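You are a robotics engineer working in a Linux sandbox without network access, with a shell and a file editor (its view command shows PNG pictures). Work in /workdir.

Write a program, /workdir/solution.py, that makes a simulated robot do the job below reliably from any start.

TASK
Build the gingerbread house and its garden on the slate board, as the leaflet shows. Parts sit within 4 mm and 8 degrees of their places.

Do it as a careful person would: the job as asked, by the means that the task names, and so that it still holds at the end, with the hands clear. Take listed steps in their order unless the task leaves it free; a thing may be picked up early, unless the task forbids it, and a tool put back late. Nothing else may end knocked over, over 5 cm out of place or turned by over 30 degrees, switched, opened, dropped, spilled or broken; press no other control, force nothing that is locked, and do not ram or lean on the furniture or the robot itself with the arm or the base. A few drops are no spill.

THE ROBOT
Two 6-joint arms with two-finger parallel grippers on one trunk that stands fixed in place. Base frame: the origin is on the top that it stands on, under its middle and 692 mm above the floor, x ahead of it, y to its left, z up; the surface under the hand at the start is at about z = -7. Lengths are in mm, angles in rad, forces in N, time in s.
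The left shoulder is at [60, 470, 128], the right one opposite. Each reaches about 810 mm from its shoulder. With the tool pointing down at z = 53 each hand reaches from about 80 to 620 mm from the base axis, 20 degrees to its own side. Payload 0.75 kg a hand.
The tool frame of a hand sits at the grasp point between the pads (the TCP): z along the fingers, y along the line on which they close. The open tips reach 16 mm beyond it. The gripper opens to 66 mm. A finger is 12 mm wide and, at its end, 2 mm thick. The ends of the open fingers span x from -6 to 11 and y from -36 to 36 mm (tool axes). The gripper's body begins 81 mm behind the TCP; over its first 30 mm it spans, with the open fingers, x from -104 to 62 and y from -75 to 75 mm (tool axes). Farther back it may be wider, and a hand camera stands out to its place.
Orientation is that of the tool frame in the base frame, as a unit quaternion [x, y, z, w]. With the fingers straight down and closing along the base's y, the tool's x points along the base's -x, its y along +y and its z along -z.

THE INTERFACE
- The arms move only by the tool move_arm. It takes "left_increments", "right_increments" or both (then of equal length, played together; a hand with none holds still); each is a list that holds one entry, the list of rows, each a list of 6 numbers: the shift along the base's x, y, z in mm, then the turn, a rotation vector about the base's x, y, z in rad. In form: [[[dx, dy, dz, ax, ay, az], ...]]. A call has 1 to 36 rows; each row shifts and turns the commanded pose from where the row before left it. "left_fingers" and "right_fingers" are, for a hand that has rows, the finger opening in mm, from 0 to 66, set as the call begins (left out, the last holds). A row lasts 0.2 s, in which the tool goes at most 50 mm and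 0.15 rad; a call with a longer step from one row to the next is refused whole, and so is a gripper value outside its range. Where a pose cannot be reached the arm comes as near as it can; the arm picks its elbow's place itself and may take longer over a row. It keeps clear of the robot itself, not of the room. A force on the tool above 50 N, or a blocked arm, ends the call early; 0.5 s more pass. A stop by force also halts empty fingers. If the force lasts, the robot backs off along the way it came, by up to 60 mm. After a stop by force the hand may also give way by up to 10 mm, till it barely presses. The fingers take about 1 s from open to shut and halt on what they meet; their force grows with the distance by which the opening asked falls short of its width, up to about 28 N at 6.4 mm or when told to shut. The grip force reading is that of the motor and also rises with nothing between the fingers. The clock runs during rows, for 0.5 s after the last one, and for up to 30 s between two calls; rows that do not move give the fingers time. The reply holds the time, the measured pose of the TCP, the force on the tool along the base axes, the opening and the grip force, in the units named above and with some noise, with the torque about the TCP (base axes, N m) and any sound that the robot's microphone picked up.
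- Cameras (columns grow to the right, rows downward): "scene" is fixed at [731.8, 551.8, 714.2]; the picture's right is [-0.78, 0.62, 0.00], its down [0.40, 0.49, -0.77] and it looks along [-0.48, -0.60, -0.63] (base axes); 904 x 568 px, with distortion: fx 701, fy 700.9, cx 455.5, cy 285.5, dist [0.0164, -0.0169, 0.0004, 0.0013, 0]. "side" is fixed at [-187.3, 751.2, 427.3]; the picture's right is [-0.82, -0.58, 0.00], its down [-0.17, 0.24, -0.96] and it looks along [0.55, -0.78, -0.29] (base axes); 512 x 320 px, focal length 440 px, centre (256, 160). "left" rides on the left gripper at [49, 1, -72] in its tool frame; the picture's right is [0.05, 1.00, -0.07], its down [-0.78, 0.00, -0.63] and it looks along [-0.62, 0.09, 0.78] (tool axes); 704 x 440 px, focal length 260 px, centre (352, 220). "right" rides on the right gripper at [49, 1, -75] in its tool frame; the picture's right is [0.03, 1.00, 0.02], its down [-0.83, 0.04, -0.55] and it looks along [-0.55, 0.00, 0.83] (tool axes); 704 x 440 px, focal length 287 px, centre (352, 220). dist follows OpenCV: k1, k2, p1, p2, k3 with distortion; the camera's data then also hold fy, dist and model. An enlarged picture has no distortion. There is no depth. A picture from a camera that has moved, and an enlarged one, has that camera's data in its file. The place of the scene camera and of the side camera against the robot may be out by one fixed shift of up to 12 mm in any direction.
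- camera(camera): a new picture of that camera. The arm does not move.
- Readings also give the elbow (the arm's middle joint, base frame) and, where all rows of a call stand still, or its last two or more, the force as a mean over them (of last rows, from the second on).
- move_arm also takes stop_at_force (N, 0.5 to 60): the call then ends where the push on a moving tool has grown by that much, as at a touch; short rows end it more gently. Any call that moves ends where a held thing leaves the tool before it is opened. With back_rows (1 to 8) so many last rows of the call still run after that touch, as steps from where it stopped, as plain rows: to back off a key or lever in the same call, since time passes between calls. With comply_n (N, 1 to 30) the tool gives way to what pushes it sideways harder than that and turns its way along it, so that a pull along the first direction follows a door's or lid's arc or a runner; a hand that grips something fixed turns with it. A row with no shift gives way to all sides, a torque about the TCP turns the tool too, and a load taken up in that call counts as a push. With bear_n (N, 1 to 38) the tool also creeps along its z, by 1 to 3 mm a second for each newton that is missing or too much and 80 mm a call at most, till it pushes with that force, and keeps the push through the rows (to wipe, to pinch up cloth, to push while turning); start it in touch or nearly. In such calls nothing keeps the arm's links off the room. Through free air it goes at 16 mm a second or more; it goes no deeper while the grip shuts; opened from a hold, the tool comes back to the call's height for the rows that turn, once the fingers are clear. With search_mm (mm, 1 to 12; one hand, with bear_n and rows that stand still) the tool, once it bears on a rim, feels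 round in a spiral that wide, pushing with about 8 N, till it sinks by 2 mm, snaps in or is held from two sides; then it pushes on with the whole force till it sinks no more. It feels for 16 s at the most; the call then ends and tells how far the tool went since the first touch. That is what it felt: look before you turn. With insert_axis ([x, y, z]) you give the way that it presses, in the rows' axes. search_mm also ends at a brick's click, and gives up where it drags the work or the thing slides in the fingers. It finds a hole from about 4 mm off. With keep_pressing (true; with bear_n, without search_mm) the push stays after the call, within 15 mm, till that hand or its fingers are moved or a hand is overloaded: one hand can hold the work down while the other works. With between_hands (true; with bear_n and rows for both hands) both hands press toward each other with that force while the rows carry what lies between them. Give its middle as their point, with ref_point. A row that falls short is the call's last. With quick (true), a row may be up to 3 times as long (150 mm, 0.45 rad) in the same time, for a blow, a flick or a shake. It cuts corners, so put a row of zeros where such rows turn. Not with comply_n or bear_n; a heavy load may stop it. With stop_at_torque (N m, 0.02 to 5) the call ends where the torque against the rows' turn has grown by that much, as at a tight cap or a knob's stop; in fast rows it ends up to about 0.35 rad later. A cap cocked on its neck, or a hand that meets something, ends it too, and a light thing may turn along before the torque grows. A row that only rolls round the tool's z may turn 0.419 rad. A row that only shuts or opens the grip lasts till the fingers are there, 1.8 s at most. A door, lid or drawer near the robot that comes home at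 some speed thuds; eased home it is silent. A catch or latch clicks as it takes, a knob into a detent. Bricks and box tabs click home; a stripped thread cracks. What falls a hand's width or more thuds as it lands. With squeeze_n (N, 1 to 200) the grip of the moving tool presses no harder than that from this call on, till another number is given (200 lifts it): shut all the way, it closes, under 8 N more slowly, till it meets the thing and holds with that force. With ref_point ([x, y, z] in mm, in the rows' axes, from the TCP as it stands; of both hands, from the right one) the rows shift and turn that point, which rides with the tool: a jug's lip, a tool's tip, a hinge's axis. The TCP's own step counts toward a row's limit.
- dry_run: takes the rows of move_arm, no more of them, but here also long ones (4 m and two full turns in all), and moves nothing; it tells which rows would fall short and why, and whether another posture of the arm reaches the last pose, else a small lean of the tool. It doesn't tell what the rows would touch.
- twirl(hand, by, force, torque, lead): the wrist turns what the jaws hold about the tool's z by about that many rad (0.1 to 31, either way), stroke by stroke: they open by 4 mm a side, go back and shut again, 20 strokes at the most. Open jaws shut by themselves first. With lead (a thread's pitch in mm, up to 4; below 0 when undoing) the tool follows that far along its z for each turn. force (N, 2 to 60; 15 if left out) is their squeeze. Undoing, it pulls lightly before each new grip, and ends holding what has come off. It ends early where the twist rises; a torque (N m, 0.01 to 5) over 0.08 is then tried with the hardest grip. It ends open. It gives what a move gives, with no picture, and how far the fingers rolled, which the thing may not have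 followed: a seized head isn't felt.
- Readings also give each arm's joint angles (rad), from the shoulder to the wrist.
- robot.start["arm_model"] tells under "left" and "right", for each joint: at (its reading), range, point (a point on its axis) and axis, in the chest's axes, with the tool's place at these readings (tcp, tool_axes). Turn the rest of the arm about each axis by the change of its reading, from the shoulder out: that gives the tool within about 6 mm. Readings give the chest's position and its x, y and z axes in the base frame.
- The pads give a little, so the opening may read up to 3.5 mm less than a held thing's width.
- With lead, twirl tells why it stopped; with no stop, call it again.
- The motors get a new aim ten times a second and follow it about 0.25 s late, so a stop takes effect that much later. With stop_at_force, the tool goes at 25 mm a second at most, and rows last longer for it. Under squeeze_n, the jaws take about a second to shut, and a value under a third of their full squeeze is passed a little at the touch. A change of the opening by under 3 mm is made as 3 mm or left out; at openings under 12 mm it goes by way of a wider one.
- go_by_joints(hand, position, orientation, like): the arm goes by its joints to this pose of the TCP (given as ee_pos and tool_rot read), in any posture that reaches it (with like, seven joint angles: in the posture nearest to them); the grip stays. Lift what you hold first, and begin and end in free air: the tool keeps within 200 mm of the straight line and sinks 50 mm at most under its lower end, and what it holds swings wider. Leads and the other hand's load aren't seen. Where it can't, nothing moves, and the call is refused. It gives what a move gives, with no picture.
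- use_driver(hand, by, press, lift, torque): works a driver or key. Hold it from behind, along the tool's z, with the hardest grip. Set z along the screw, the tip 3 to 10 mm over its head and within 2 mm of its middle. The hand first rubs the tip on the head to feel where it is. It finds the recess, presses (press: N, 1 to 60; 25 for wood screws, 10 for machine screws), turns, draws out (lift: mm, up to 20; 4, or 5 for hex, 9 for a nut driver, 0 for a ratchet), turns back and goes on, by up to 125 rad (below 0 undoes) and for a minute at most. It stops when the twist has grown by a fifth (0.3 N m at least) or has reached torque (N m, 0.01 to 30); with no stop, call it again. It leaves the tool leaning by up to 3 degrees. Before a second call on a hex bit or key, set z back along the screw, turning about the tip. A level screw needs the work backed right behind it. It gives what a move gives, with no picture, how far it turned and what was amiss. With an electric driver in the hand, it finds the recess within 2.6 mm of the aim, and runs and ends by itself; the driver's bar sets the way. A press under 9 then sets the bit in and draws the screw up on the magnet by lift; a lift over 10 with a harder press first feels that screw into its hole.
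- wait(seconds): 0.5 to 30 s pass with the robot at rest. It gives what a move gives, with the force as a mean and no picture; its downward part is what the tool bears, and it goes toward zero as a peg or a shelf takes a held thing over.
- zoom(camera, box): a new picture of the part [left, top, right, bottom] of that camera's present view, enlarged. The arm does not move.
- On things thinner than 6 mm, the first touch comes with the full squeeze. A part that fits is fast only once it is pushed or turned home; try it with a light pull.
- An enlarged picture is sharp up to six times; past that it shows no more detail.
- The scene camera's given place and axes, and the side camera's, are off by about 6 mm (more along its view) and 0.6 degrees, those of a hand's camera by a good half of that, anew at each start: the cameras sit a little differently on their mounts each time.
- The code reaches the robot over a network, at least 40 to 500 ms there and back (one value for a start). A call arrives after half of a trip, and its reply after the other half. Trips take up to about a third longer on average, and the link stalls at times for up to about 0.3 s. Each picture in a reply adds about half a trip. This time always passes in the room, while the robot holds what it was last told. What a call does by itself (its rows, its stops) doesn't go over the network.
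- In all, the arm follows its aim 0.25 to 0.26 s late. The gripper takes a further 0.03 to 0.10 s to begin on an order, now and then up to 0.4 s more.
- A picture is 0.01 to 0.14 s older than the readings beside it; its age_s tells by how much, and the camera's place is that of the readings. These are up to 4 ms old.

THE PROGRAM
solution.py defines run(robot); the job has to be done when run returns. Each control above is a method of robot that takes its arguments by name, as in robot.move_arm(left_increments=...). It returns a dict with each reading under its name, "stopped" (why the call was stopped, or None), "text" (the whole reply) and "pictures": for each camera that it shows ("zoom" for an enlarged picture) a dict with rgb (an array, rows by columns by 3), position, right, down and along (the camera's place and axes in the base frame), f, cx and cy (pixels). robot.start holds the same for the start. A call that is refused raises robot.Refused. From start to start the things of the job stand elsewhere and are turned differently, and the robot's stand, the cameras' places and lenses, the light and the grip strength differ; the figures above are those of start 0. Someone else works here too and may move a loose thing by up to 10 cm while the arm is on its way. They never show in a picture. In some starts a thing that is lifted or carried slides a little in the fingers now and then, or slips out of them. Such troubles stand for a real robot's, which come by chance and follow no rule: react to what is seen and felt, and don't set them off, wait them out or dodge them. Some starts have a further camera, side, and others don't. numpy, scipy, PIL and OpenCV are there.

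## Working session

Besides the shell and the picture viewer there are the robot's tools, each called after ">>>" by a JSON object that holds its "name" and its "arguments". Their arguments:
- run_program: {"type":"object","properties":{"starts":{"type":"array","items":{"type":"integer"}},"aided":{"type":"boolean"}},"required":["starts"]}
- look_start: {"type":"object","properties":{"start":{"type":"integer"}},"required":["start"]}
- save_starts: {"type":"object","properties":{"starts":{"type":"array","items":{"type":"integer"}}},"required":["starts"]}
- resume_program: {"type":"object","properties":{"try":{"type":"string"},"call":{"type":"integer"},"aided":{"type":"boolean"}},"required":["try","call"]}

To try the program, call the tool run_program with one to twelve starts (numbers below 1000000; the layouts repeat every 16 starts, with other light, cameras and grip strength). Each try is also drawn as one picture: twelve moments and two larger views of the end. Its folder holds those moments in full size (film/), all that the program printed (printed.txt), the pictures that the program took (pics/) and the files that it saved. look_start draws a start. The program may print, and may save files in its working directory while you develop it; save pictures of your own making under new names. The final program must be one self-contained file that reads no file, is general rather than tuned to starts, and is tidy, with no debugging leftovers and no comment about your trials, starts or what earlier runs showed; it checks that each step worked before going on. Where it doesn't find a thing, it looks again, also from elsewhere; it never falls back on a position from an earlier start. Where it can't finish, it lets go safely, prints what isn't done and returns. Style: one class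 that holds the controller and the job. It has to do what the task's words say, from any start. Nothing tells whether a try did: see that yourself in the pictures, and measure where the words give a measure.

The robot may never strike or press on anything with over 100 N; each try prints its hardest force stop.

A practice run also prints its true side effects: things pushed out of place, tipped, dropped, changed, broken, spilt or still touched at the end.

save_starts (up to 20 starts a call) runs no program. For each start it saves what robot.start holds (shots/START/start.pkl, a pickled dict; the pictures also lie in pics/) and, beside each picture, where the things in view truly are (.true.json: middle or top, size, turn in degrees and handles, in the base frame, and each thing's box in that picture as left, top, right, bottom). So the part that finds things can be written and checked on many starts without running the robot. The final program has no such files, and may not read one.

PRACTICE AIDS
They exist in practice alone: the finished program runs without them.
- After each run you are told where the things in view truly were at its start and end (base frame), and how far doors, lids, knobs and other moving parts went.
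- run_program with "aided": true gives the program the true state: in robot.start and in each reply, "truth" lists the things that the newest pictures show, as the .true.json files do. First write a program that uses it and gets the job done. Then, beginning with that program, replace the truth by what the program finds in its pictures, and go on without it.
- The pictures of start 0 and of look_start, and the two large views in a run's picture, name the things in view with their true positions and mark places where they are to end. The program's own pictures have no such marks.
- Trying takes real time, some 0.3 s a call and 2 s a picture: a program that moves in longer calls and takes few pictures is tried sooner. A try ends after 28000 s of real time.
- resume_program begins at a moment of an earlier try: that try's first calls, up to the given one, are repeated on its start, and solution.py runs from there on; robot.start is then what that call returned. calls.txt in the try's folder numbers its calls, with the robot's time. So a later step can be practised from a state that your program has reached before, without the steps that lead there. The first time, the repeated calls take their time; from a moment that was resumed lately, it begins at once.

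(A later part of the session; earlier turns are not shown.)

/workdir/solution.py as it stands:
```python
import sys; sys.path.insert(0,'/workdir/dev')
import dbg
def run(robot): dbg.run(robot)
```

>>> {"name": "run_program", "arguments": {"starts": [160,161,162,163,164,165,166,167,168,169,170,171], "aided": true}}

```text
start 160: the program ran to its end; ended at 1253 s after 788 calls; force stops 0; side effects: none; picture: runs/030_start160/film.png
truly, at the start (base frame, mm): slate board middle [302.0, -55.0, 2.0], turned -90.0 degrees; gingerbread side wall middle [154.0, 290.0, 45.0], turned 91.0 degrees; gingerbread side wall middle [278.0, 291.0, 45.0], turned -89.0 degrees; gingerbread gable middle [237.0, 291.0, 71.0], turned 91.0 degrees; gingerbread gable middle [361.0, 292.0, 71.0], turned 91.0 degrees; gingerbread lower tree half middle [415.0, -312.0, 47.0], turned 96.0 degrees; gingerbread lower tree half middle [454.0, -309.0, 47.0], turned -84.0 degrees; gingerbread upper tree half middle [339.0, -320.0, 47.0], turned 96.0 degrees; gingerbread upper tree half middle [377.0, -316.0, 47.0], turned -84.0 degrees; gingerbread fence middle [223.0, -331.0, 26.0], turned 96.0 degrees; gingerbread fence middle [262.0, -327.0, 26.0], turned 96.0 degrees; gingerbread toadstool middle [300.0, -324.0, 29.0], turned 96.0 degrees; gingerbread roof panel middle [195.0, 290.0, 49.0], turned 91.0 degrees; gingerbread roof panel middle [319.0, 292.0, 49.0], turned -89.0 degrees; candy stick middle [175.0, -188.0, 7.0], turned -159.0 degrees; coconut milk tin middle [478.0, 174.0, 43.0], turned -137.0 degrees
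truly, at the end (base frame, mm): slate board middle [302.0, -53.0, 2.0], turned -91.0 degrees; gingerbread side wall middle [342.0, -8.0, 41.0], turned -1.0 degrees; gingerbread side wall middle [340.0, -101.0, 41.0], turned -1.0 degrees; gingerbread gable middle [392.0, -56.0, 68.0], turned 89.0 degrees; gingerbread gable middle [291.0, -54.0, 68.0], turned 90.0 degrees; gingerbread lower tree half middle [253.0, 53.0, 43.0], turned 89.0 degrees; gingerbread lower tree half middle [251.0, -160.0, 43.0], turned 89.0 degrees; gingerbread upper tree half middle [253.0, 54.0, 43.0], turned 180.0 degrees; gingerbread upper tree half middle [251.0, -160.0, 43.0], turned 179.0 degrees; gingerbread fence middle [198.0, 13.0, 22.0], turned -91.0 degrees; gingerbread fence middle [198.0, -118.0, 22.0], turned 90.0 degrees; gingerbread toadstool middle [244.0, -12.0, 25.0], turned 89.0 degrees; gingerbread roof panel middle [340.0, -22.0, 104.0], turned -1.0 degrees; gingerbread roof panel middle [341.0, -88.0, 104.0], turned -1.0 degrees; candy stick middle [341.0, -55.0, 139.0], turned -1.0 degrees; wide biscuit rack middle [256.0, 291.0, 6.0], turned -89.0 degrees
788 All parts are in their places.
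real 1193 cpu 85 open 0

start 161: the program ran to its end; ended at 933 s after 782 calls; force stops 0; side effects: none; picture: runs/030_start161/film.png
truly, at the start (base frame, mm): slate board middle [323.0, 74.0, 3.0], turned -96.0 degrees; gingerbread side wall middle [269.0, 426.0, 49.0], turned 109.0 degrees; gingerbread side wall middle [312.0, 440.0, 49.0], turned 109.0 degrees; gingerbread gable middle [439.0, 483.0, 78.0], turned 109.0 degrees; gingerbread gable middle [482.0, 497.0, 78.0], turned 109.0 degrees; gingerbread lower tree half middle [304.0, -214.0, 51.0], turned 94.0 degrees; gingerbread lower tree half middle [387.0, -208.0, 51.0], turned -86.0 degrees; gingerbread upper tree half middle [346.0, -211.0, 51.0], turned -86.0 degrees; gingerbread upper tree half middle [429.0, -205.0, 51.0], turned 94.0 degrees; gingerbread fence middle [179.0, -223.0, 28.0], turned 94.0 degrees; gingerbread fence middle [221.0, -220.0, 28.0], turned 94.0 degrees; gingerbread toadstool middle [262.0, -217.0, 32.0], turned 94.0 degrees; gingerbread roof panel middle [354.0, 454.0, 53.0], turned 109.0 degrees; gingerbread roof panel middle [397.0, 468.0, 53.0], turned 109.0 degrees; candy stick middle [358.0, -346.0, -1.0], turned 20.0 degrees; wide biscuit rack middle [376.0, 461.0, 7.0], turned -71.0 degrees
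truly, at the end (base frame, mm): slate board middle [323.0, 75.0, 3.0], turned -96.0 degrees; gingerbread side wall middle [369.0, 121.0, 45.0], turned -6.0 degrees; gingerbread side wall middle [359.0, 21.0, 45.0], turned -6.0 degrees; gingerbread gable middle [310.0, 76.0, 74.0], turned 84.0 degrees; gingerbread gable middle [418.0, 65.0, 74.0], turned -96.0 degrees; gingerbread lower tree half middle [257.0, -33.0, 47.0], turned 84.0 degrees; gingerbread lower tree half middle [281.0, 195.0, 47.0], turned 84.0 degrees; gingerbread upper tree half middle [257.0, -34.0, 47.0], turned -6.0 degrees; gingerbread upper tree half middle [281.0, 195.0, 47.0], turned 173.0 degrees; gingerbread fence middle [204.0, 17.0, 24.0], turned 84.0 degrees; gingerbread fence middle [218.0, 158.0, 24.0], turned -96.0 degrees; gingerbread toadstool middle [263.0, 125.0, 28.0], turned 84.0 degrees; gingerbread roof panel middle [368.0, 106.0, 114.0], turned 174.0 degrees; gingerbread roof panel middle [361.0, 35.0, 114.0], turned 174.0 degrees; candy stick middle [365.0, 70.0, 152.0], turned -6.0 degrees; stick rest middle [340.0, -295.0, 5.0], turned -84.0 degrees
782 All parts are in their places.
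real 1013 cpu 80 open 0

start 162: the program ran to its end; ended at 855 s after 779 calls; force stops 0; side effects: none; picture: runs/030_start162/film.png
truly, at the start (base frame, mm): slate board middle [335.0, -97.0, 2.0], turned 159.0 degrees; gingerbread side wall middle [262.0, -391.0, 46.0], turned 92.0 degrees; gingerbread side wall middle [304.0, -389.0, 46.0], turned 91.0 degrees; gingerbread gable middle [346.0, -388.0, 73.0], turned 92.0 degrees; gingerbread gable middle [430.0, -385.0, 73.0], turned 92.0 degrees; gingerbread lower tree half middle [423.0, 180.0, 48.0], turned 103.0 degrees; gingerbread lower tree half middle [538.0, 205.0, 48.0], turned -77.0 degrees; gingerbread upper tree half middle [461.0, 188.0, 48.0], turned 103.0 degrees; gingerbread upper tree half middle [500.0, 197.0, 48.0], turned -77.0 degrees; gingerbread fence middle [308.0, 154.0, 26.0], turned 103.0 degrees; gingerbread fence middle [346.0, 163.0, 26.0], turned 103.0 degrees; gingerbread toadstool middle [385.0, 171.0, 30.0], turned 103.0 degrees; gingerbread roof panel middle [472.0, -384.0, 50.0], turned 92.0 degrees; gingerbread roof panel middle [388.0, -387.0, 50.0], turned 92.0 degrees; candy stick middle [64.0, -285.0, -1.0], turned 176.0 degrees; narrow biscuit rack middle [423.0, 180.0, 7.0], turned -77.0 degrees
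truly, at the end (base frame, mm): slate board middle [335.0, -96.0, 2.0], turned 159.0 degrees; gingerbread side wall middle [365.0, -150.0, 42.0], turned -111.0 degrees; gingerbread side wall middle [277.0, -116.0, 42.0], turned 69.0 degrees; gingerbread gable middle [339.0, -86.0, 69.0], turned 159.0 degrees; gingerbread gable middle [303.0, -180.0, 69.0], turned -21.0 degrees; gingerbread lower tree half middle [253.0, -9.0, 44.0], turned 159.0 degrees; gingerbread lower tree half middle [454.0, -88.0, 44.0], turned -21.0 degrees; gingerbread upper tree half middle [254.0, -9.0, 44.0], turned 69.0 degrees; gingerbread upper tree half middle [453.0, -88.0, 44.0], turned -111.0 degrees; gingerbread fence middle [312.0, 27.0, 22.0], turned 159.0 degrees; gingerbread fence middle [436.0, -22.0, 22.0], turned -21.0 degrees; gingerbread toadstool middle [396.0, -54.0, 26.0], turned 159.0 degrees; gingerbread roof panel middle [352.0, -145.0, 106.0], turned 69.0 degrees; gingerbread roof panel middle [290.0, -121.0, 106.0], turned -111.0 degrees; candy stick middle [321.0, -132.0, 142.0], turned -111.0 degrees; wide biscuit rack middle [366.0, -387.0, 7.0], turned -88.0 degrees
691 Trouble: the candy stick has been moved
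779 All parts are in their places.
real 952 cpu 89 open 0

start 163: the program did not end by itself; ended at 30 s after 30 calls; force stops 0; side effects: none; picture: runs/030_start163/film.png
truly, at the start (base frame, mm): slate board middle [233.0, -8.0, 9.0], turned 91.0 degrees; gingerbread side wall middle [158.0, 234.0, 53.0], turned 117.0 degrees; gingerbread side wall middle [196.0, 253.0, 53.0], turned 117.0 degrees; gingerbread gable middle [308.0, 311.0, 80.0], turned 117.0 degrees; gingerbread gable middle [345.0, 331.0, 80.0], turned 117.0 degrees; gingerbread lower tree half middle [333.0, -259.0, 55.0], turned 96.0 degrees; gingerbread lower tree half middle [450.0, -246.0, 55.0], turned 96.0 degrees; gingerbread upper tree half middle [411.0, -250.0, 55.0], turned 96.0 degrees; gingerbread upper tree half middle [372.0, -255.0, 55.0], turned 96.0 degrees; gingerbread fence middle [216.0, -272.0, 33.0], turned 96.0 degrees; gingerbread fence middle [255.0, -268.0, 33.0], turned 96.0 degrees; gingerbread toadstool middle [294.0, -263.0, 36.0], turned 96.0 degrees; gingerbread roof panel middle [233.0, 272.0, 57.0], turned 117.0 degrees; gingerbread roof panel middle [271.0, 292.0, 57.0], turned 117.0 degrees; candy stick middle [278.0, -420.0, 6.0], turned 8.0 degrees; gherkins jar middle [482.0, 69.0, 66.0], turned -136.0 degrees
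truly, at the end (base frame, mm): slate board middle [233.0, -8.0, 9.0], turned 91.0 degrees; gingerbread side wall middle [158.0, 234.0, 53.0], turned 117.0 degrees; gingerbread side wall middle [196.0, 253.0, 53.0], turned 117.0 degrees; gingerbread gable middle [308.0, 311.0, 80.0], turned 117.0 degrees; gingerbread gable middle [345.0, 331.0, 80.0], turned 117.0 degrees; gingerbread lower tree half middle [333.0, -259.0, 55.0], turned 96.0 degrees; gingerbread lower tree half middle [450.0, -246.0, 55.0], turned 96.0 degrees; gingerbread upper tree half middle [411.0, -250.0, 55.0], turned 96.0 degrees; gingerbread upper tree half middle [372.0, -255.0, 55.0], turned 96.0 degrees; gingerbread fence middle [216.0, -272.0, 33.0], turned 96.0 degrees; gingerbread fence middle [255.0, -268.0, 33.0], turned 96.0 degrees; gingerbread toadstool middle [294.0, -263.0, 36.0], turned 96.0 degrees; gingerbread roof panel middle [233.0, 272.0, 57.0], turned 117.0 degrees; gingerbread roof panel middle [271.0, 292.0, 57.0], turned 117.0 degrees; candy stick middle [278.0, -420.0, 6.0], turned 8.0 degrees; stick rest middle [296.0, -346.0, 13.0], turned -81.0 degrees

start 164: the program ran to its end; ended at 813 s after 754 calls; force stops 0; side effects: none; picture: runs/030_start164/film.png
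truly, at the start (base frame, mm): slate board middle [245.0, 96.0, 1.0], turned 98.0 degrees; gingerbread side wall middle [345.0, 401.0, 47.0], turned -73.0 degrees; gingerbread side wall middle [260.0, 376.0, 47.0], turned 107.0 degrees; gingerbread gable middle [387.0, 414.0, 75.0], turned 107.0 degrees; gingerbread gable middle [430.0, 426.0, 75.0], turned 107.0 degrees; gingerbread lower tree half middle [399.0, -222.0, 49.0], turned 89.0 degrees; gingerbread lower tree half middle [358.0, -221.0, 49.0], turned 89.0 degrees; gingerbread upper tree half middle [316.0, -220.0, 49.0], turned 89.0 degrees; gingerbread upper tree half middle [440.0, -222.0, 49.0], turned 89.0 degrees; gingerbread fence middle [193.0, -218.0, 26.0], turned 89.0 degrees; gingerbread fence middle [234.0, -219.0, 26.0], turned 89.0 degrees; gingerbread toadstool middle [275.0, -219.0, 30.0], turned 89.0 degrees; gingerbread roof panel middle [302.0, 388.0, 51.0], turned 107.0 degrees; gingerbread roof panel middle [217.0, 363.0, 51.0], turned -73.0 degrees; candy stick middle [216.0, -344.0, -3.0], turned -31.0 degrees; narrow biscuit rack middle [316.0, -220.0, 5.0], turned -91.0 degrees
truly, at the end (base frame, mm): slate board middle [245.0, 96.0, 1.0], turned 98.0 degrees; gingerbread side wall middle [211.0, 41.0, 43.0], turned -172.0 degrees; gingerbread side wall middle [197.0, 139.0, 43.0], turned -172.0 degrees; gingerbread gable middle [151.0, 83.0, 71.0], turned -82.0 degrees; gingerbread gable middle [257.0, 97.0, 71.0], turned 98.0 degrees; gingerbread lower tree half middle [283.0, 216.0, 45.0], turned 98.0 degrees; gingerbread lower tree half middle [314.0, -8.0, 45.0], turned 98.0 degrees; gingerbread upper tree half middle [283.0, 216.0, 45.0], turned -172.0 degrees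; gingerbread upper tree half middle [314.0, -8.0, 45.0], turned 8.0 degrees; gingerbread fence middle [346.0, 181.0, 22.0], turned 98.0 degrees; gingerbread fence middle [365.0, 42.0, 22.0], turned -82.0 degrees; gingerbread toadstool middle [314.0, 62.0, 26.0], turned 98.0 degrees; gingerbread roof panel middle [209.0, 55.0, 110.0], turned -172.0 degrees; gingerbread roof panel middle [200.0, 125.0, 110.0], turned -172.0 degrees; candy stick middle [205.0, 90.0, 148.0], turned 8.0 degrees; wide biscuit rack middle [323.0, 395.0, 5.0], turned -73.0 degrees
754 All parts are in their places.
real 939 cpu 86 open 0

start 165: the program ran to its end; ended at 780 s after 719 calls; force stops 0; side effects: none; picture: runs/030_start165/film.png
truly, at the start (base frame, mm): slate board middle [301.0, -78.0, 4.0], turned -73.0 degrees; gingerbread side wall middle [129.0, 252.0, 48.0], turned 80.0 degrees; gingerbread side wall middle [170.0, 245.0, 48.0], turned 80.0 degrees; gingerbread gable middle [294.0, 223.0, 74.0], turned 80.0 degrees; gingerbread gable middle [335.0, 216.0, 74.0], turned 80.0 degrees; gingerbread lower tree half middle [350.0, -330.0, 50.0], turned 95.0 degrees; gingerbread lower tree half middle [466.0, -319.0, 50.0], turned -85.0 degrees; gingerbread upper tree half middle [428.0, -323.0, 50.0], turned 95.0 degrees; gingerbread upper tree half middle [389.0, -326.0, 50.0], turned -85.0 degrees; gingerbread fence middle [234.0, -340.0, 28.0], turned 95.0 degrees; gingerbread fence middle [273.0, -337.0, 28.0], turned 95.0 degrees; gingerbread toadstool middle [311.0, -316.0, 32.0], turned 95.0 degrees; gingerbread roof panel middle [211.0, 238.0, 52.0], turned 80.0 degrees; gingerbread roof panel middle [252.0, 231.0, 52.0], turned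 80.0 degrees; candy stick middle [127.0, -272.0, 1.0], turned -8.0 degrees; rooibos box middle [539.0, -30.0, 50.0], turned 121.0 degrees
truly, at the end (base frame, mm): slate board middle [301.0, -78.0, 4.0], turned -73.0 degrees; gingerbread side wall middle [324.0, -22.0, 44.0], turned 17.0 degrees; gingerbread side wall middle [352.0, -111.0, 44.0], turned 17.0 degrees; gingerbread gable middle [387.0, -51.0, 71.0], turned 108.0 degrees; gingerbread gable middle [290.0, -81.0, 71.0], turned 107.0 degrees; gingerbread lower tree half middle [222.0, 9.0, 46.0], turned -73.0 degrees; gingerbread lower tree half middle [285.0, -195.0, 46.0], turned -73.0 degrees; gingerbread upper tree half middle [285.0, -195.0, 46.0], turned 18.0 degrees; gingerbread upper tree half middle [222.0, 9.0, 46.0], turned 17.0 degrees; gingerbread fence middle [221.0, -172.0, 24.0], turned 107.0 degrees; gingerbread fence middle [182.0, -45.0, 24.0], turned 107.0 degrees; gingerbread toadstool middle [232.0, -56.0, 28.0], turned -72.0 degrees; gingerbread roof panel middle [329.0, -34.0, 108.0], turned 17.0 degrees; gingerbread roof panel middle [348.0, -98.0, 108.0], turned -163.0 degrees; candy stick middle [338.0, -66.0, 143.0], turned 17.0 degrees; hob cream bottle middle [381.0, -458.0, 110.0], turned 82.0 degrees
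719 All parts are in their places.
real 911 cpu 79 open 0

start 166: the program ran to its end; ended at 1112 s after 732 calls; force stops 0; side effects: none; picture: runs/030_start166/film.png
truly, at the start (base frame, mm): slate board middle [233.0, 16.0, -1.0], turned -87.0 degrees; gingerbread side wall middle [230.0, 277.0, 41.0], turned -82.0 degrees; gingerbread side wall middle [270.0, 283.0, 41.0], turned 98.0 degrees; gingerbread gable middle [310.0, 288.0, 67.0], turned 98.0 degrees; gingerbread gable middle [150.0, 266.0, 67.0], turned -82.0 degrees; gingerbread lower tree half middle [309.0, -231.0, 43.0], turned 99.0 degrees; gingerbread lower tree half middle [346.0, -225.0, 43.0], turned 99.0 degrees; gingerbread upper tree half middle [383.0, -218.0, 43.0], turned 99.0 degrees; gingerbread upper tree half middle [420.0, -212.0, 43.0], turned 99.0 degrees; gingerbread fence middle [198.0, -249.0, 22.0], turned 99.0 degrees; gingerbread fence middle [235.0, -243.0, 22.0], turned 99.0 degrees; gingerbread toadstool middle [272.0, -237.0, 25.0], turned 99.0 degrees; gingerbread roof panel middle [351.0, 294.0, 45.0], turned 98.0 degrees; gingerbread roof panel middle [190.0, 272.0, 45.0], turned 98.0 degrees; candy stick middle [306.0, -312.0, -4.0], turned -180.0 degrees; narrow biscuit rack middle [309.0, -231.0, 3.0], turned -81.0 degrees
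truly, at the end (base frame, mm): slate board middle [233.0, 16.0, -1.0], turned -87.0 degrees; gingerbread side wall middle [268.0, 63.0, 37.0], turned -177.0 degrees; gingerbread side wall middle [273.0, -27.0, 37.0], turned 3.0 degrees; gingerbread gable middle [222.0, 15.0, 63.0], turned 93.0 degrees; gingerbread gable middle [319.0, 21.0, 63.0], turned 93.0 degrees; gingerbread lower tree half middle [190.0, -90.0, 39.0], turned 93.0 degrees; gingerbread lower tree half middle [178.0, 117.0, 39.0], turned 93.0 degrees; gingerbread upper tree half middle [179.0, 117.0, 39.0], turned -177.0 degrees; gingerbread upper tree half middle [190.0, -90.0, 39.0], turned 4.0 degrees; gingerbread fence middle [135.0, -53.0, 18.0], turned 93.0 degrees; gingerbread fence middle [127.0, 74.0, 18.0], turned -87.0 degrees; gingerbread toadstool middle [173.0, 53.0, 22.0], turned 93.0 degrees; gingerbread roof panel middle [271.0, -14.0, 99.0], turned -177.0 degrees; gingerbread roof panel middle [270.0, 50.0, 99.0], turned 3.0 degrees; candy stick middle [269.0, 18.0, 133.0], turned -177.0 degrees; wide biscuit rack middle [250.0, 280.0, 3.0], turned -82.0 degrees
320 Trouble: the fingers did not get round the upper tree half
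732 All parts are in their places.
real 1082 cpu 76 open 0

start 167: the program ran to its end; ended at 741 s after 733 calls; force stops 0; side effects: none; picture: runs/030_start167/film.png
truly, at the start (base frame, mm): slate board middle [298.0, -59.0, 5.0], turned 175.0 degrees; gingerbread side wall middle [273.0, 297.0, 48.0], turned 73.0 degrees; gingerbread side wall middle [390.0, 260.0, 48.0], turned 73.0 degrees; gingerbread gable middle [429.0, 248.0, 74.0], turned 73.0 degrees; gingerbread gable middle [468.0, 236.0, 74.0], turned 73.0 degrees; gingerbread lower tree half middle [449.0, -315.0, 50.0], turned 72.0 degrees; gingerbread lower tree half middle [413.0, -303.0, 50.0], turned 72.0 degrees; gingerbread upper tree half middle [377.0, -291.0, 50.0], turned 72.0 degrees; gingerbread upper tree half middle [486.0, -326.0, 50.0], turned 72.0 degrees; gingerbread fence middle [268.0, -257.0, 29.0], turned 72.0 degrees; gingerbread fence middle [304.0, -268.0, 29.0], turned 72.0 degrees; gingerbread toadstool middle [341.0, -280.0, 32.0], turned 72.0 degrees; gingerbread roof panel middle [351.0, 272.0, 52.0], turned 73.0 degrees; gingerbread roof panel middle [312.0, 285.0, 52.0], turned 73.0 degrees; candy stick middle [143.0, -289.0, 2.0], turned 31.0 degrees; wide biscuit rack middle [371.0, 266.0, 10.0], turned -107.0 degrees
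truly, at the end (base frame, mm): slate board middle [298.0, -59.0, 5.0], turned 175.0 degrees; gingerbread side wall middle [249.0, -93.0, 44.0], turned -95.0 degrees; gingerbread side wall middle [340.0, -101.0, 44.0], turned -95.0 degrees; gingerbread gable middle [299.0, -48.0, 70.0], turned -5.0 degrees; gingerbread gable middle [291.0, -146.0, 70.0], turned 175.0 degrees; gingerbread lower tree half middle [198.0, -1.0, 46.0], turned -5.0 degrees; gingerbread lower tree half middle [407.0, -18.0, 46.0], turned 175.0 degrees; gingerbread upper tree half middle [198.0, -2.0, 46.0], turned 85.0 degrees; gingerbread upper tree half middle [408.0, -18.0, 46.0], turned 85.0 degrees; gingerbread fence middle [243.0, 50.0, 25.0], turned 175.0 degrees; gingerbread fence middle [371.0, 38.0, 25.0], turned 175.0 degrees; gingerbread toadstool middle [343.0, -4.0, 28.0], turned -5.0 degrees; gingerbread roof panel middle [263.0, -93.0, 107.0], turned -95.0 degrees; gingerbread roof panel middle [328.0, -98.0, 107.0], turned -95.0 degrees; candy stick middle [295.0, -97.0, 141.0], turned 85.0 degrees; pepper mill middle [347.0, 457.0, 89.0], turned -110.0 degrees
733 All parts are in their places.
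real 872 cpu 78 open 0

start 168: the program ran to its end; ended at 1023 s after 765 calls; force stops 0; side effects: none; picture: runs/030_start168/film.png
truly, at the start (base frame, mm): slate board middle [431.0, 82.0, 1.0], turned -94.0 degrees; gingerbread side wall middle [370.0, 395.0, 47.0], turned -112.0 degrees; gingerbread side wall middle [329.0, 411.0, 47.0], turned -112.0 degrees; gingerbread gable middle [411.0, 379.0, 75.0], turned 68.0 degrees; gingerbread gable middle [452.0, 363.0, 75.0], turned 68.0 degrees; gingerbread lower tree half middle [453.0, -176.0, 49.0], turned -89.0 degrees; gingerbread lower tree half middle [412.0, -177.0, 49.0], turned 91.0 degrees; gingerbread upper tree half middle [371.0, -178.0, 49.0], turned -89.0 degrees; gingerbread upper tree half middle [494.0, -175.0, 49.0], turned 92.0 degrees; gingerbread fence middle [249.0, -181.0, 27.0], turned 91.0 degrees; gingerbread fence middle [290.0, -180.0, 27.0], turned 91.0 degrees; gingerbread toadstool middle [330.0, -179.0, 30.0], turned 91.0 degrees; gingerbread roof panel middle [288.0, 428.0, 51.0], turned -112.0 degrees; gingerbread roof panel middle [247.0, 444.0, 51.0], turned -112.0 degrees; candy stick middle [153.0, -81.0, -2.0], turned 71.0 degrees; narrow biscuit rack middle [371.0, -178.0, 6.0], turned -89.0 degrees
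truly, at the end (base frame, mm): slate board middle [431.0, 82.0, 1.0], turned -94.0 degrees; gingerbread side wall middle [469.0, 31.0, 43.0], turned 176.0 degrees; gingerbread side wall middle [475.0, 129.0, 43.0], turned -4.0 degrees; gingerbread gable middle [418.0, 84.0, 71.0], turned -94.0 degrees; gingerbread gable middle [525.0, 77.0, 71.0], turned 86.0 degrees; gingerbread lower tree half middle [371.0, -26.0, 45.0], turned -94.0 degrees; gingerbread lower tree half middle [385.0, 198.0, 45.0], turned 86.0 degrees; gingerbread upper tree half middle [372.0, -26.0, 45.0], turned 176.0 degrees; gingerbread upper tree half middle [386.0, 197.0, 45.0], turned -4.0 degrees; gingerbread fence middle [317.0, 20.0, 22.0], turned 86.0 degrees; gingerbread fence middle [326.0, 158.0, 22.0], turned 86.0 degrees; gingerbread toadstool middle [371.0, 129.0, 26.0], turned 87.0 degrees; gingerbread roof panel middle [470.0, 45.0, 110.0], turned -4.0 degrees; gingerbread roof panel middle [475.0, 115.0, 110.0], turned 176.0 degrees; candy stick middle [473.0, 80.0, 147.0], turned 176.0 degrees; wide biscuit rack middle [348.0, 404.0, 6.0], turned -112.0 degrees
765 All parts are in their places.
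real 1074 cpu 79 open 0

start 169: the program ran to its end; ended at 874 s after 714 calls; force stops 0; side effects: none; picture: runs/030_start169/film.png
truly, at the start (base frame, mm): slate board middle [256.0, -51.0, 1.0], turned 162.0 degrees; gingerbread side wall middle [319.0, 283.0, 46.0], turned -87.0 degrees; gingerbread side wall middle [276.0, 281.0, 46.0], turned -87.0 degrees; gingerbread gable middle [362.0, 285.0, 73.0], turned 93.0 degrees; gingerbread gable middle [406.0, 287.0, 73.0], turned 93.0 degrees; gingerbread lower tree half middle [590.0, -303.0, 48.0], turned -84.0 degrees; gingerbread lower tree half middle [550.0, -308.0, 48.0], turned -84.0 degrees; gingerbread upper tree half middle [470.0, -316.0, 48.0], turned 96.0 degrees; gingerbread upper tree half middle [510.0, -312.0, 48.0], turned 96.0 degrees; gingerbread fence middle [349.0, -330.0, 26.0], turned 96.0 degrees; gingerbread fence middle [389.0, -325.0, 26.0], turned 96.0 degrees; gingerbread toadstool middle [429.0, -321.0, 29.0], turned 96.0 degrees; gingerbread roof panel middle [189.0, 278.0, 50.0], turned 93.0 degrees; gingerbread roof panel middle [232.0, 279.0, 50.0], turned 93.0 degrees; candy stick middle [296.0, -387.0, -3.0], turned 87.0 degrees; wide biscuit rack middle [297.0, 282.0, 5.0], turned -87.0 degrees
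truly, at the end (base frame, mm): slate board middle [256.0, -51.0, 1.0], turned 162.0 degrees; gingerbread side wall middle [289.0, -103.0, 42.0], turned -108.0 degrees; gingerbread side wall middle [197.0, -74.0, 42.0], turned 72.0 degrees; gingerbread gable middle [227.0, -139.0, 69.0], turned 162.0 degrees; gingerbread gable middle [259.0, -39.0, 69.0], turned 162.0 degrees; gingerbread lower tree half middle [378.0, -34.0, 44.0], turned 163.0 degrees; gingerbread lower tree half middle [166.0, 33.0, 44.0], turned -17.0 degrees; gingerbread upper tree half middle [378.0, -34.0, 44.0], turned 73.0 degrees; gingerbread upper tree half middle [166.0, 33.0, 44.0], turned 73.0 degrees; gingerbread fence middle [223.0, 74.0, 22.0], turned -18.0 degrees; gingerbread fence middle [355.0, 32.0, 22.0], turned -18.0 degrees; gingerbread toadstool middle [315.0, -4.0, 25.0], turned -18.0 degrees; gingerbread roof panel middle [210.0, -79.0, 108.0], turned -108.0 degrees; gingerbread roof panel middle [275.0, -100.0, 108.0], turned -108.0 degrees; candy stick middle [242.0, -90.0, 145.0], turned 72.0 degrees; wide biscuit rack middle [297.0, 282.0, 5.0], turned -87.0 degrees
714 All parts are in their places.
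real 957 cpu 76 open 0

start 170: the program ran to its end; ended at 692 s after 725 calls; force stops 0; side effects: none; picture: runs/030_start170/film.png
truly, at the start (base frame, mm): slate board middle [335.0, -4.0, 0.0], turned -174.0 degrees; gingerbread side wall middle [311.0, -316.0, 47.0], turned 108.0 degrees; gingerbread side wall middle [353.0, -302.0, 47.0], turned -72.0 degrees; gingerbread gable middle [481.0, -262.0, 75.0], turned 108.0 degrees; gingerbread gable middle [523.0, -248.0, 75.0], turned 108.0 degrees; gingerbread lower tree half middle [269.0, 314.0, 49.0], turned 94.0 degrees; gingerbread lower tree half middle [310.0, 317.0, 49.0], turned 94.0 degrees; gingerbread upper tree half middle [351.0, 319.0, 49.0], turned 94.0 degrees; gingerbread upper tree half middle [393.0, 322.0, 49.0], turned 94.0 degrees; gingerbread fence middle [144.0, 306.0, 26.0], turned 94.0 degrees; gingerbread fence middle [186.0, 308.0, 26.0], turned 94.0 degrees; gingerbread toadstool middle [227.0, 311.0, 29.0], turned -83.0 degrees; gingerbread roof panel middle [396.0, -289.0, 51.0], turned 108.0 degrees; gingerbread roof panel middle [438.0, -275.0, 51.0], turned -72.0 degrees; candy stick middle [281.0, -454.0, -3.0], turned 17.0 degrees; narrow biscuit rack middle [269.0, 314.0, 5.0], turned -86.0 degrees
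truly, at the end (base frame, mm): slate board middle [335.0, -4.0, 0.0], turned -174.0 degrees; gingerbread side wall middle [289.0, -51.0, 42.0], turned -84.0 degrees; gingerbread side wall middle [388.0, -40.0, 42.0], turned 96.0 degrees; gingerbread gable middle [344.0, -99.0, 71.0], turned 6.0 degrees; gingerbread gable middle [333.0, 8.0, 71.0], turned 6.0 degrees; gingerbread lower tree half middle [215.0, 38.0, 44.0], turned 6.0 degrees; gingerbread lower tree half middle [442.0, 61.0, 44.0], turned 6.0 degrees; gingerbread upper tree half middle [215.0, 38.0, 44.0], turned 95.0 degrees; gingerbread upper tree half middle [443.0, 60.0, 44.0], turned -84.0 degrees; gingerbread fence middle [394.0, 115.0, 22.0], turned 6.0 degrees; gingerbread fence middle [254.0, 100.0, 22.0], turned 6.0 degrees; gingerbread toadstool middle [372.0, 64.0, 25.0], turned -174.0 degrees; gingerbread roof panel middle [374.0, -42.0, 111.0], turned -84.0 degrees; gingerbread roof panel middle [303.0, -49.0, 110.0], turned -84.0 degrees; candy stick middle [338.0, -44.0, 148.0], turned 96.0 degrees; narrow biscuit rack middle [267.0, 314.0, 5.0], turned -86.0 degrees
725 All parts are in their places.
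real 858 cpu 75 open 0

start 171: the program ran to its end; ended at 1014 s after 730 calls; force stops 0; side effects: none; picture: runs/030_start171/film.png
truly, at the start (base frame, mm): slate board middle [279.0, -49.0, 9.0], turned -100.0 degrees; gingerbread side wall middle [185.0, 270.0, 53.0], turned 85.0 degrees; gingerbread side wall middle [227.0, 266.0, 53.0], turned 85.0 degrees; gingerbread gable middle [353.0, 255.0, 80.0], turned 85.0 degrees; gingerbread gable middle [395.0, 251.0, 80.0], turned 85.0 degrees; gingerbread lower tree half middle [386.0, -337.0, 55.0], turned 77.0 degrees; gingerbread lower tree half middle [349.0, -328.0, 55.0], turned 76.0 degrees; gingerbread upper tree half middle [424.0, -347.0, 55.0], turned 76.0 degrees; gingerbread upper tree half middle [311.0, -318.0, 55.0], turned 76.0 degrees; gingerbread fence middle [197.0, -289.0, 33.0], turned 76.0 degrees; gingerbread fence middle [235.0, -299.0, 33.0], turned 76.0 degrees; gingerbread toadstool middle [273.0, -309.0, 36.0], turned 76.0 degrees; gingerbread roof panel middle [269.0, 262.0, 57.0], turned 85.0 degrees; gingerbread roof panel middle [311.0, 259.0, 57.0], turned 85.0 degrees; candy stick middle [395.0, -460.0, 6.0], turned -63.0 degrees; narrow biscuit rack middle [311.0, -318.0, 14.0], turned -104.0 degrees
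truly, at the end (base frame, mm): slate board middle [279.0, -49.0, 9.0], turned -100.0 degrees; gingerbread side wall middle [325.0, -8.0, 49.0], turned -9.0 degrees; gingerbread side wall middle [310.0, -101.0, 49.0], turned -10.0 degrees; gingerbread gable middle [367.0, -63.0, 76.0], turned 80.0 degrees; gingerbread gable middle [267.0, -46.0, 76.0], turned 80.0 degrees; gingerbread lower tree half middle [211.0, -146.0, 51.0], turned 81.0 degrees; gingerbread lower tree half middle [246.0, 65.0, 51.0], turned -99.0 degrees; gingerbread upper tree half middle [247.0, 66.0, 51.0], turned 171.0 degrees; gingerbread upper tree half middle [212.0, -146.0, 51.0], turned -9.0 degrees; gingerbread fence middle [164.0, -97.0, 29.0], turned 80.0 degrees; gingerbread fence middle [186.0, 34.0, 29.0], turned -100.0 degrees; gingerbread toadstool middle [227.0, 2.0, 33.0], turned 81.0 degrees; gingerbread roof panel middle [323.0, -22.0, 113.0], turned -10.0 degrees; gingerbread roof panel middle [312.0, -87.0, 113.0], turned 170.0 degrees; candy stick middle [317.0, -54.0, 148.0], turned 170.0 degrees; narrow biscuit rack middle [310.0, -318.0, 14.0], turned -104.0 degrees
730 All parts are in their places.
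real 1033 cpu 75 open 0
```

```bash
cd /workdir && cp dev/sol.py dev/sol_030.py && cp dev/sol_023.py solution.py; cd runs/030_start163; ls -la . | head -30; cat printed.txt; cat log.txt | tail; tail -5 calls.txt; dmesg 2>/dev/null | tail -5; free -m; cat /sys/fs/cgroup/memory.events 2>/dev/null; head -16 ../030_start164/log.txt
```

```text
total 6708
drwxr-xr-x   4 agent agent    4096 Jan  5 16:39 .
drwxr-xr-x 100 agent agent    4096 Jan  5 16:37 ..
-rw-r--r--   1 agent agent     468 Jan  1  1970 calls.txt
-rw-r--r--   1 agent agent   16366 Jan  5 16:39 events.pkl
drwxr-xr-x   2 agent agent    4096 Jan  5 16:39 film
-rw-r--r--   1 agent agent 1305557 Jan  1  1970 film.png
-rw-r--r--   1 agent agent    2214 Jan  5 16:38 log.txt
drwxr-xr-x   2 agent agent    4096 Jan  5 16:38 pics
-rw-r--r--   1 agent agent       0 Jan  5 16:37 printed.txt
-rw-r--r--   1 agent agent      88 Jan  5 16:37 solution.py
-rw-r--r--   1 agent agent 5349834 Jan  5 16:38 st_0027_overview.gz
-rw-r--r--   1 agent agent   78347 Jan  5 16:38 v0029s.jpg
-rw-r--r--   1 agent agent   81514 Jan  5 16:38 v0030s.jpg
  19    20    2   overview left 12 gap 66.0 q [-0.86  0.17  1.09  0.12  2.06  0.77]
  19    20    2   overview right 12 gap 66.0 q [ 0.89  0.11  1.18 -0.15  1.95 -0.79]
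  22    23    2   overview left 10 gap 66.0 q [-1.   -0.12  1.49  0.45  1.51  1.66]
  22    23    2   overview right 11 gap 66.0 q [ 1.   -0.19  1.59 -0.47  1.38 -1.68]
  25    24    2   overview left 6 gap 66.0 q [-0.87 -0.56  1.94  0.56  1.3   2.25]
  25    24    2   overview right 6 gap 66.0 q [ 0.8  -0.57  1.93 -0.43  1.28 -2.38]
  28    24    6 read_rack wide rack 252 ['ga', 'ga', 'ro', 'ro', 'si', 'si']
  28    24    7 read_rack narrow rack 51 ['lo', 'up', 'up', 'lo', 'to', 'fe', 'fe']
  29    24    7     fuse sc75 | bo:68/0.99/0.3 wi:47/0.94/0.3 na:210/0.65/0.2 ga:71/0.76/0.6 ga:76/0.58/4.2 ro:107/0.80/0.5 ro:120/0.60/0.7 si:128/0.54/0.2 si:148/0.87/1.0 lo:20/0.85/0.6 up:22/1.00/0.6 up:23/0.91/0.8 lo:21/1.00/0.8 to:29/0.69/2.2 fe:48/0.94/0.3 fe:52/0.96/1.1
  30    24    8     fuse si75 | bo:309/0.93/0.6 wi:155/0.47/0.7 na:258/0.58/0.6 ga:31/1.00/1.8 ro:91/0.97/0.8 ro:155/0.96/0.8 si:143/0.83/0.7 si:153/0.80/0.8 lo:50/0.86/1.4 up:54/0.78/1.2 up:71/0.89/1.1 lo:96/0.83/0.6 to:76/0.63/0.7 fe:122/0.61/0.6 fe:119/0.51/0.7
26 24.6 s zoom
27 24.6 s zoom
28 24.9 s zoom
29 29.8 s zoom
30 30.3 s zoom
               total        used        free      shared  buff/cache   available
Mem:            3983         415        2652          13        1176        3568
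Swap:              0           0           0
   1     3    1   overview left 5 gap 66.0 q [-0.84  0.03  1.26 -0.02  1.83 -0.85]
   1     3    1   overview right 8 gap 66.0 q [ 0.86  0.04  1.25 -0.03  1.85  0.85]
   4     7    1   overview left 15 gap 66.0 q [-0.94 -0.53  1.84 -0.23  1.36 -2.73]
   4     7    1   overview right 15 gap 66.0 q [ 0.97 -0.5   1.81  0.16  1.41  2.77]
   7    10    1   overview left 9 gap 66.0 q [-0.54 -0.19  1.54 -0.45  1.72 -1.52]
   7    10    1   overview right 8 gap 66.0 q [ 0.56 -0.27  1.61  0.41  1.59  1.65]
  10    13    1   overview left 11 gap 66.0 q [-0.39 -0.36  1.66  0.18  1.42 -0.4 ]
  10    13    1   overview right 12 gap 66.0 q [ 0.38 -0.41  1.72 -0.17  1.33  0.32]
  13    16    1   overview left 8 gap 66.0 q [-1.17 -0.    1.31  0.45  1.63 -1.04]
  13    16    1   overview right 8 gap 66.0 q [ 1.16 -0.03  1.34 -0.46  1.59  1.05]
  16    18    1   overview left 7 gap 66.0 q [-1.13 -0.04  1.36  0.03  2.07 -0.89]
  16    18    1   overview right 7 gap 66.0 q [ 1.12 -0.02  1.34 -0.02  2.09  0.91]
  19    22    1   overview left 12 gap 66.0 q [-0.86  0.17  1.09  0.11  2.05  0.77]
  19    22    1   overview right 12 gap 66.0 q [ 0.89  0.1   1.18 -0.15  1.95 -0.79]
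  22    25    2   overview left 10 gap 66.0 q [-1.   -0.13  1.49  0.45  1.5   1.67]
  22    25    2   overview right 10 gap 66.0 q [ 0.99 -0.2   1.59 -0.46  1.37 -1.69]
```

```bash
cd /workdir; grep -n -B8 -A3 "HALT" runs/025_start149/log.txt | cut -c1-170 | head -30; for r in 026 027 028; do echo == $r; cat runs/${r}_start149/solution.py | head -30; cat runs/${r}_start149/printed.txt | cut -c1-200 | head -24; done
```

```text
483- 630   642   69     grasp r [  2.9  14.8 -16.7] left [-0.3 -0.4 -1.1 -0.2  0.1 -0.4] P -0.4
484- 631   643   69     settle r [ 0.4  4.7 -7.2] left [-0.8  1.5  1.   0.1  0.   0.1] P -0.6
485- 632   644   69     settle r [-0.8  1.5  1. ] left [-1.1  0.1  1.9  0.1 -0.1  0.2] P 0.0
486- 633   645   69     settle r [-1.1  0.1  1.9] left [ 0.8  0.6 -0.6  0.2 -0.  -0.2] P -9.0
487- 634   646   69   set_fingers right 1 gap 6.1
488- 635   647   69   set_fingers right 1 gap 6.1
489- 636   648   69     grasp r [0. 0. 6.] left [ 0.4  0.6  0.   0.4 -0.1 -0.1] P -8.9
490- 637   650   69     grasp r [ 0.4  0.6 29.7] left [-0.1 -0.8 -1.9  0.3 -0.1 -0.1] P -8.6
491: 638   652   69 HALT t: 651.6
492-left_ee_pos: [450.8, 21.7, 316.7]
493-left_tool_rot: [0.88, 0.25, 0.167, 0.367]
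494-left_ft_force: [-0.1, 0.0, 0.3]
== 026
def run(robot):
    s=robot.start; print(s['right_finger_gap'],s['right_grip_force'],s['right_ee_pos'])
    def see():
        z=robot.zoom(camera='right',box=[150,100,560,400]); return [[v for k,v in t.items() if 'middle' in k or 'turn' in k] for t in z['truth'] if 'roof' in str(t)]
    print(see())
    for i in range(12):
        r=robot.move_arm(right_increments=[[[0,0,3,0,0,0]]*2]); print(r['right_finger_gap'],r['right_grip_force'],r['right_ee_pos'][2],r['stopped'],see())
        if r['stopped']: break
6.1 12.2 [205.3, 176.7, 122.5]
[[], []]
0.0 21.1 135.0 stopped in row 2 (right hand): the held thing left the tool; the commanded pose is now the measured one [[], []]
== 027
def run(robot):
    def see():
        z=robot.zoom(camera='right',box=[100,40,610,400]); return [str(t)[30:90] for t in z['truth'] if 'roof' in str(t)][:1]
    def mv(rows,**k):
        r=robot.move_arm(right_increments=[rows],**k); print(r['right_finger_gap'],r['right_grip_force'],r['right_ee_pos'],r['stopped'],see()); return r
    mv([[1.3,7.4,-5,0,0,0]]*2)
    mv([[0]*6],right_fingers=0,squeeze_n=14); mv([[0]*6],right_fingers=0,squeeze_n=14)
    mv([[0,0,12,0,0,0]]); mv([[0,0,6,0,0,0]]*5)
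    for i in range(5):
        if mv([[0,0,5,0,0,0]]*2)['stopped']: break
18.4 0.1 [207.9, 190.7, 102.3] None ["el', 'centre': [211.0, 238.0, 52.0], 'size': [136.0, 7.0, 86"]
6.0 12.3 [207.8, 191.2, 102.0] None ["el', 'centre': [211.0, 238.0, 52.0], 'size': [136.0, 7.0, 86"]
6.0 12.0 [207.8, 191.2, 102.0] None ["el', 'centre': [211.0, 238.0, 52.0], 'size': [136.0, 7.0, 86"]
0.0 21.4 [207.3, 190.7, 109.8] stopped in row 1 (right hand): the held thing left the tool; the commanded pose is now the measured one ["el', 'centre': [211.0, 238.0, 52.0], 'size': [136.0, 7.0, 86"]
0.0 21.4 [206.8, 191.3, 133.0] None ["el', 'centre': [211.0, 238.0, 52.0], 'size': [136.0, 7.0, 86"]
0.0 21.4 [207.2, 192.7, 148.8] None ["el', 'centre': [211.0, 238.0, 52.0], 'size': [136.0, 7.0, 86"]
0.0 21.3 [207.0, 192.7, 159.9] None ["el', 'centre': [211.0, 238.0, 52.0], 'size': [136.0, 7.0, 86"]
0.0 21.5 [207.2, 192.7, 172.1] None ["el', 'centre': [211.0, 238.0, 52.0], 'size': [136.0, 7.0, 86"]
0.0 20.9 [207.0, 193.2, 188.5] None ["el', 'centre': [211.0, 238.0, 52.0], 'size': [136.0, 7.0, 86"]
0.0 21.7 [206.9, 192.7, 198.8] None ["el', 'centre': [211.0, 238.0, 52.0], 'size': [136.0, 7.0, 86"]
== 028
def run(robot):
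    def see():
        z=robot.zoom(camera='right',box=[100,40,610,400]); return [t["centre"] for t in z['truth'] if 'roof' in str(t)][:1]
    def mv(rows,**k):
        r=robot.move_arm(right_increments=[rows],**k); print(r['right_finger_gap'],r['right_grip_force'],r['right_ee_pos'],r['stopped'],see()); return r
    mv([[1.3,7.4,-4,0,0,0]]*2)
    mv([[0]*6],right_fingers=0,squeeze_n=14); mv([[0]*6],right_fingers=0,squeeze_n=14)
    mv([[0,0,36,0,0,0]]); mv([[0,0,6,0,0,0]]*5)
    for i in range(5):
        if mv([[0,0,5,0,0,0]]*2)['stopped']: break
18.4 0.1 [208.2, 189.7, 72.0] None [[211.0, 238.0, 52.0]]
6.1 12.2 [207.7, 190.9, 72.2] None [[211.0, 238.0, 52.0]]
6.1 12.2 [207.6, 190.9, 72.2] None [[211.0, 238.0, 52.0]]
6.1 12.4 [207.5, 190.2, 89.9] None [[210.0, 237.0, 69.0]]
0.0 17.7 [208.1, 193.2, 123.4] stopped in row 5 (right hand): the held thing left the tool; the commanded pose is now the measured one [[250.0, 217.0, 26.0]]
0.0 17.4 [208.5, 193.2, 122.2] stopped in row 1 (right hand): the held thing left the tool; the commanded pose is now the measured one [[250.0, 217.0, 26.0]]
```

```bash
cd /workdir && grep -E "JUMP|GRIP" runs/030*/log.txt runs/025*/log.txt | cut -c6-150 | head -60; grep -B6 -A2 HALT runs/024_start147/log.txt | cut -c1-170 | head -20
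```

```text
030_start161/log.txt: 343   438   46 GRIP upper tree half set_fingers (6.1, 25.4) (6.3, 13.5) z 175
030_start162/log.txt:  52    87   23 GRIP toadstool steer (5.3, 13.4) (5.7, 13.2) z 50
030_start162/log.txt: 339   388   43 GRIP upper tree half set_fingers (5.3, 12.8) (4.6, 11.4) z 153
030_start164/log.txt:  95   123   27 GRIP fence steer (6.2, 23.4) (6.5, 13.0) z 50
030_start168/log.txt: 230   335   37 GRIP lower tree half set_fingers (6.2, 18.5) (5.5, 12.8) z 149
030_start168/log.txt: 680   904   70 GRIP roof panel steer (6.3, 12.1) (5.5, 13.4) z 51
030_start170/log.txt: 265   274   40 GRIP upper tree half steer (5.9, 19.2) (6.2, 13.9) z 51
030_start171/log.txt: 219   330   33 GRIP lower tree half make_way (5.8, 13.0) (5.4, 11.9) z 47
025_start148/log.txt: 648   736   74 GRIP roof panel travel (5.9, 24.0) (6.2, 16.3) z 118
025_start149/log.txt: 222   256   33 GRIP lower tree half travel (6.3, 12.0) (5.8, 14.0) z 44
025_start149/log.txt: 638   652   69 GRIP roof panel travel (6.1, 12.5) (0.0, 18.4) z 80
025_start152/log.txt: 242   309   38 GRIP lower tree half set_fingers (5.9, 14.3) (5.1, 13.6) z 162grep: runs/024_start147/log.txt: No such file or directory
```

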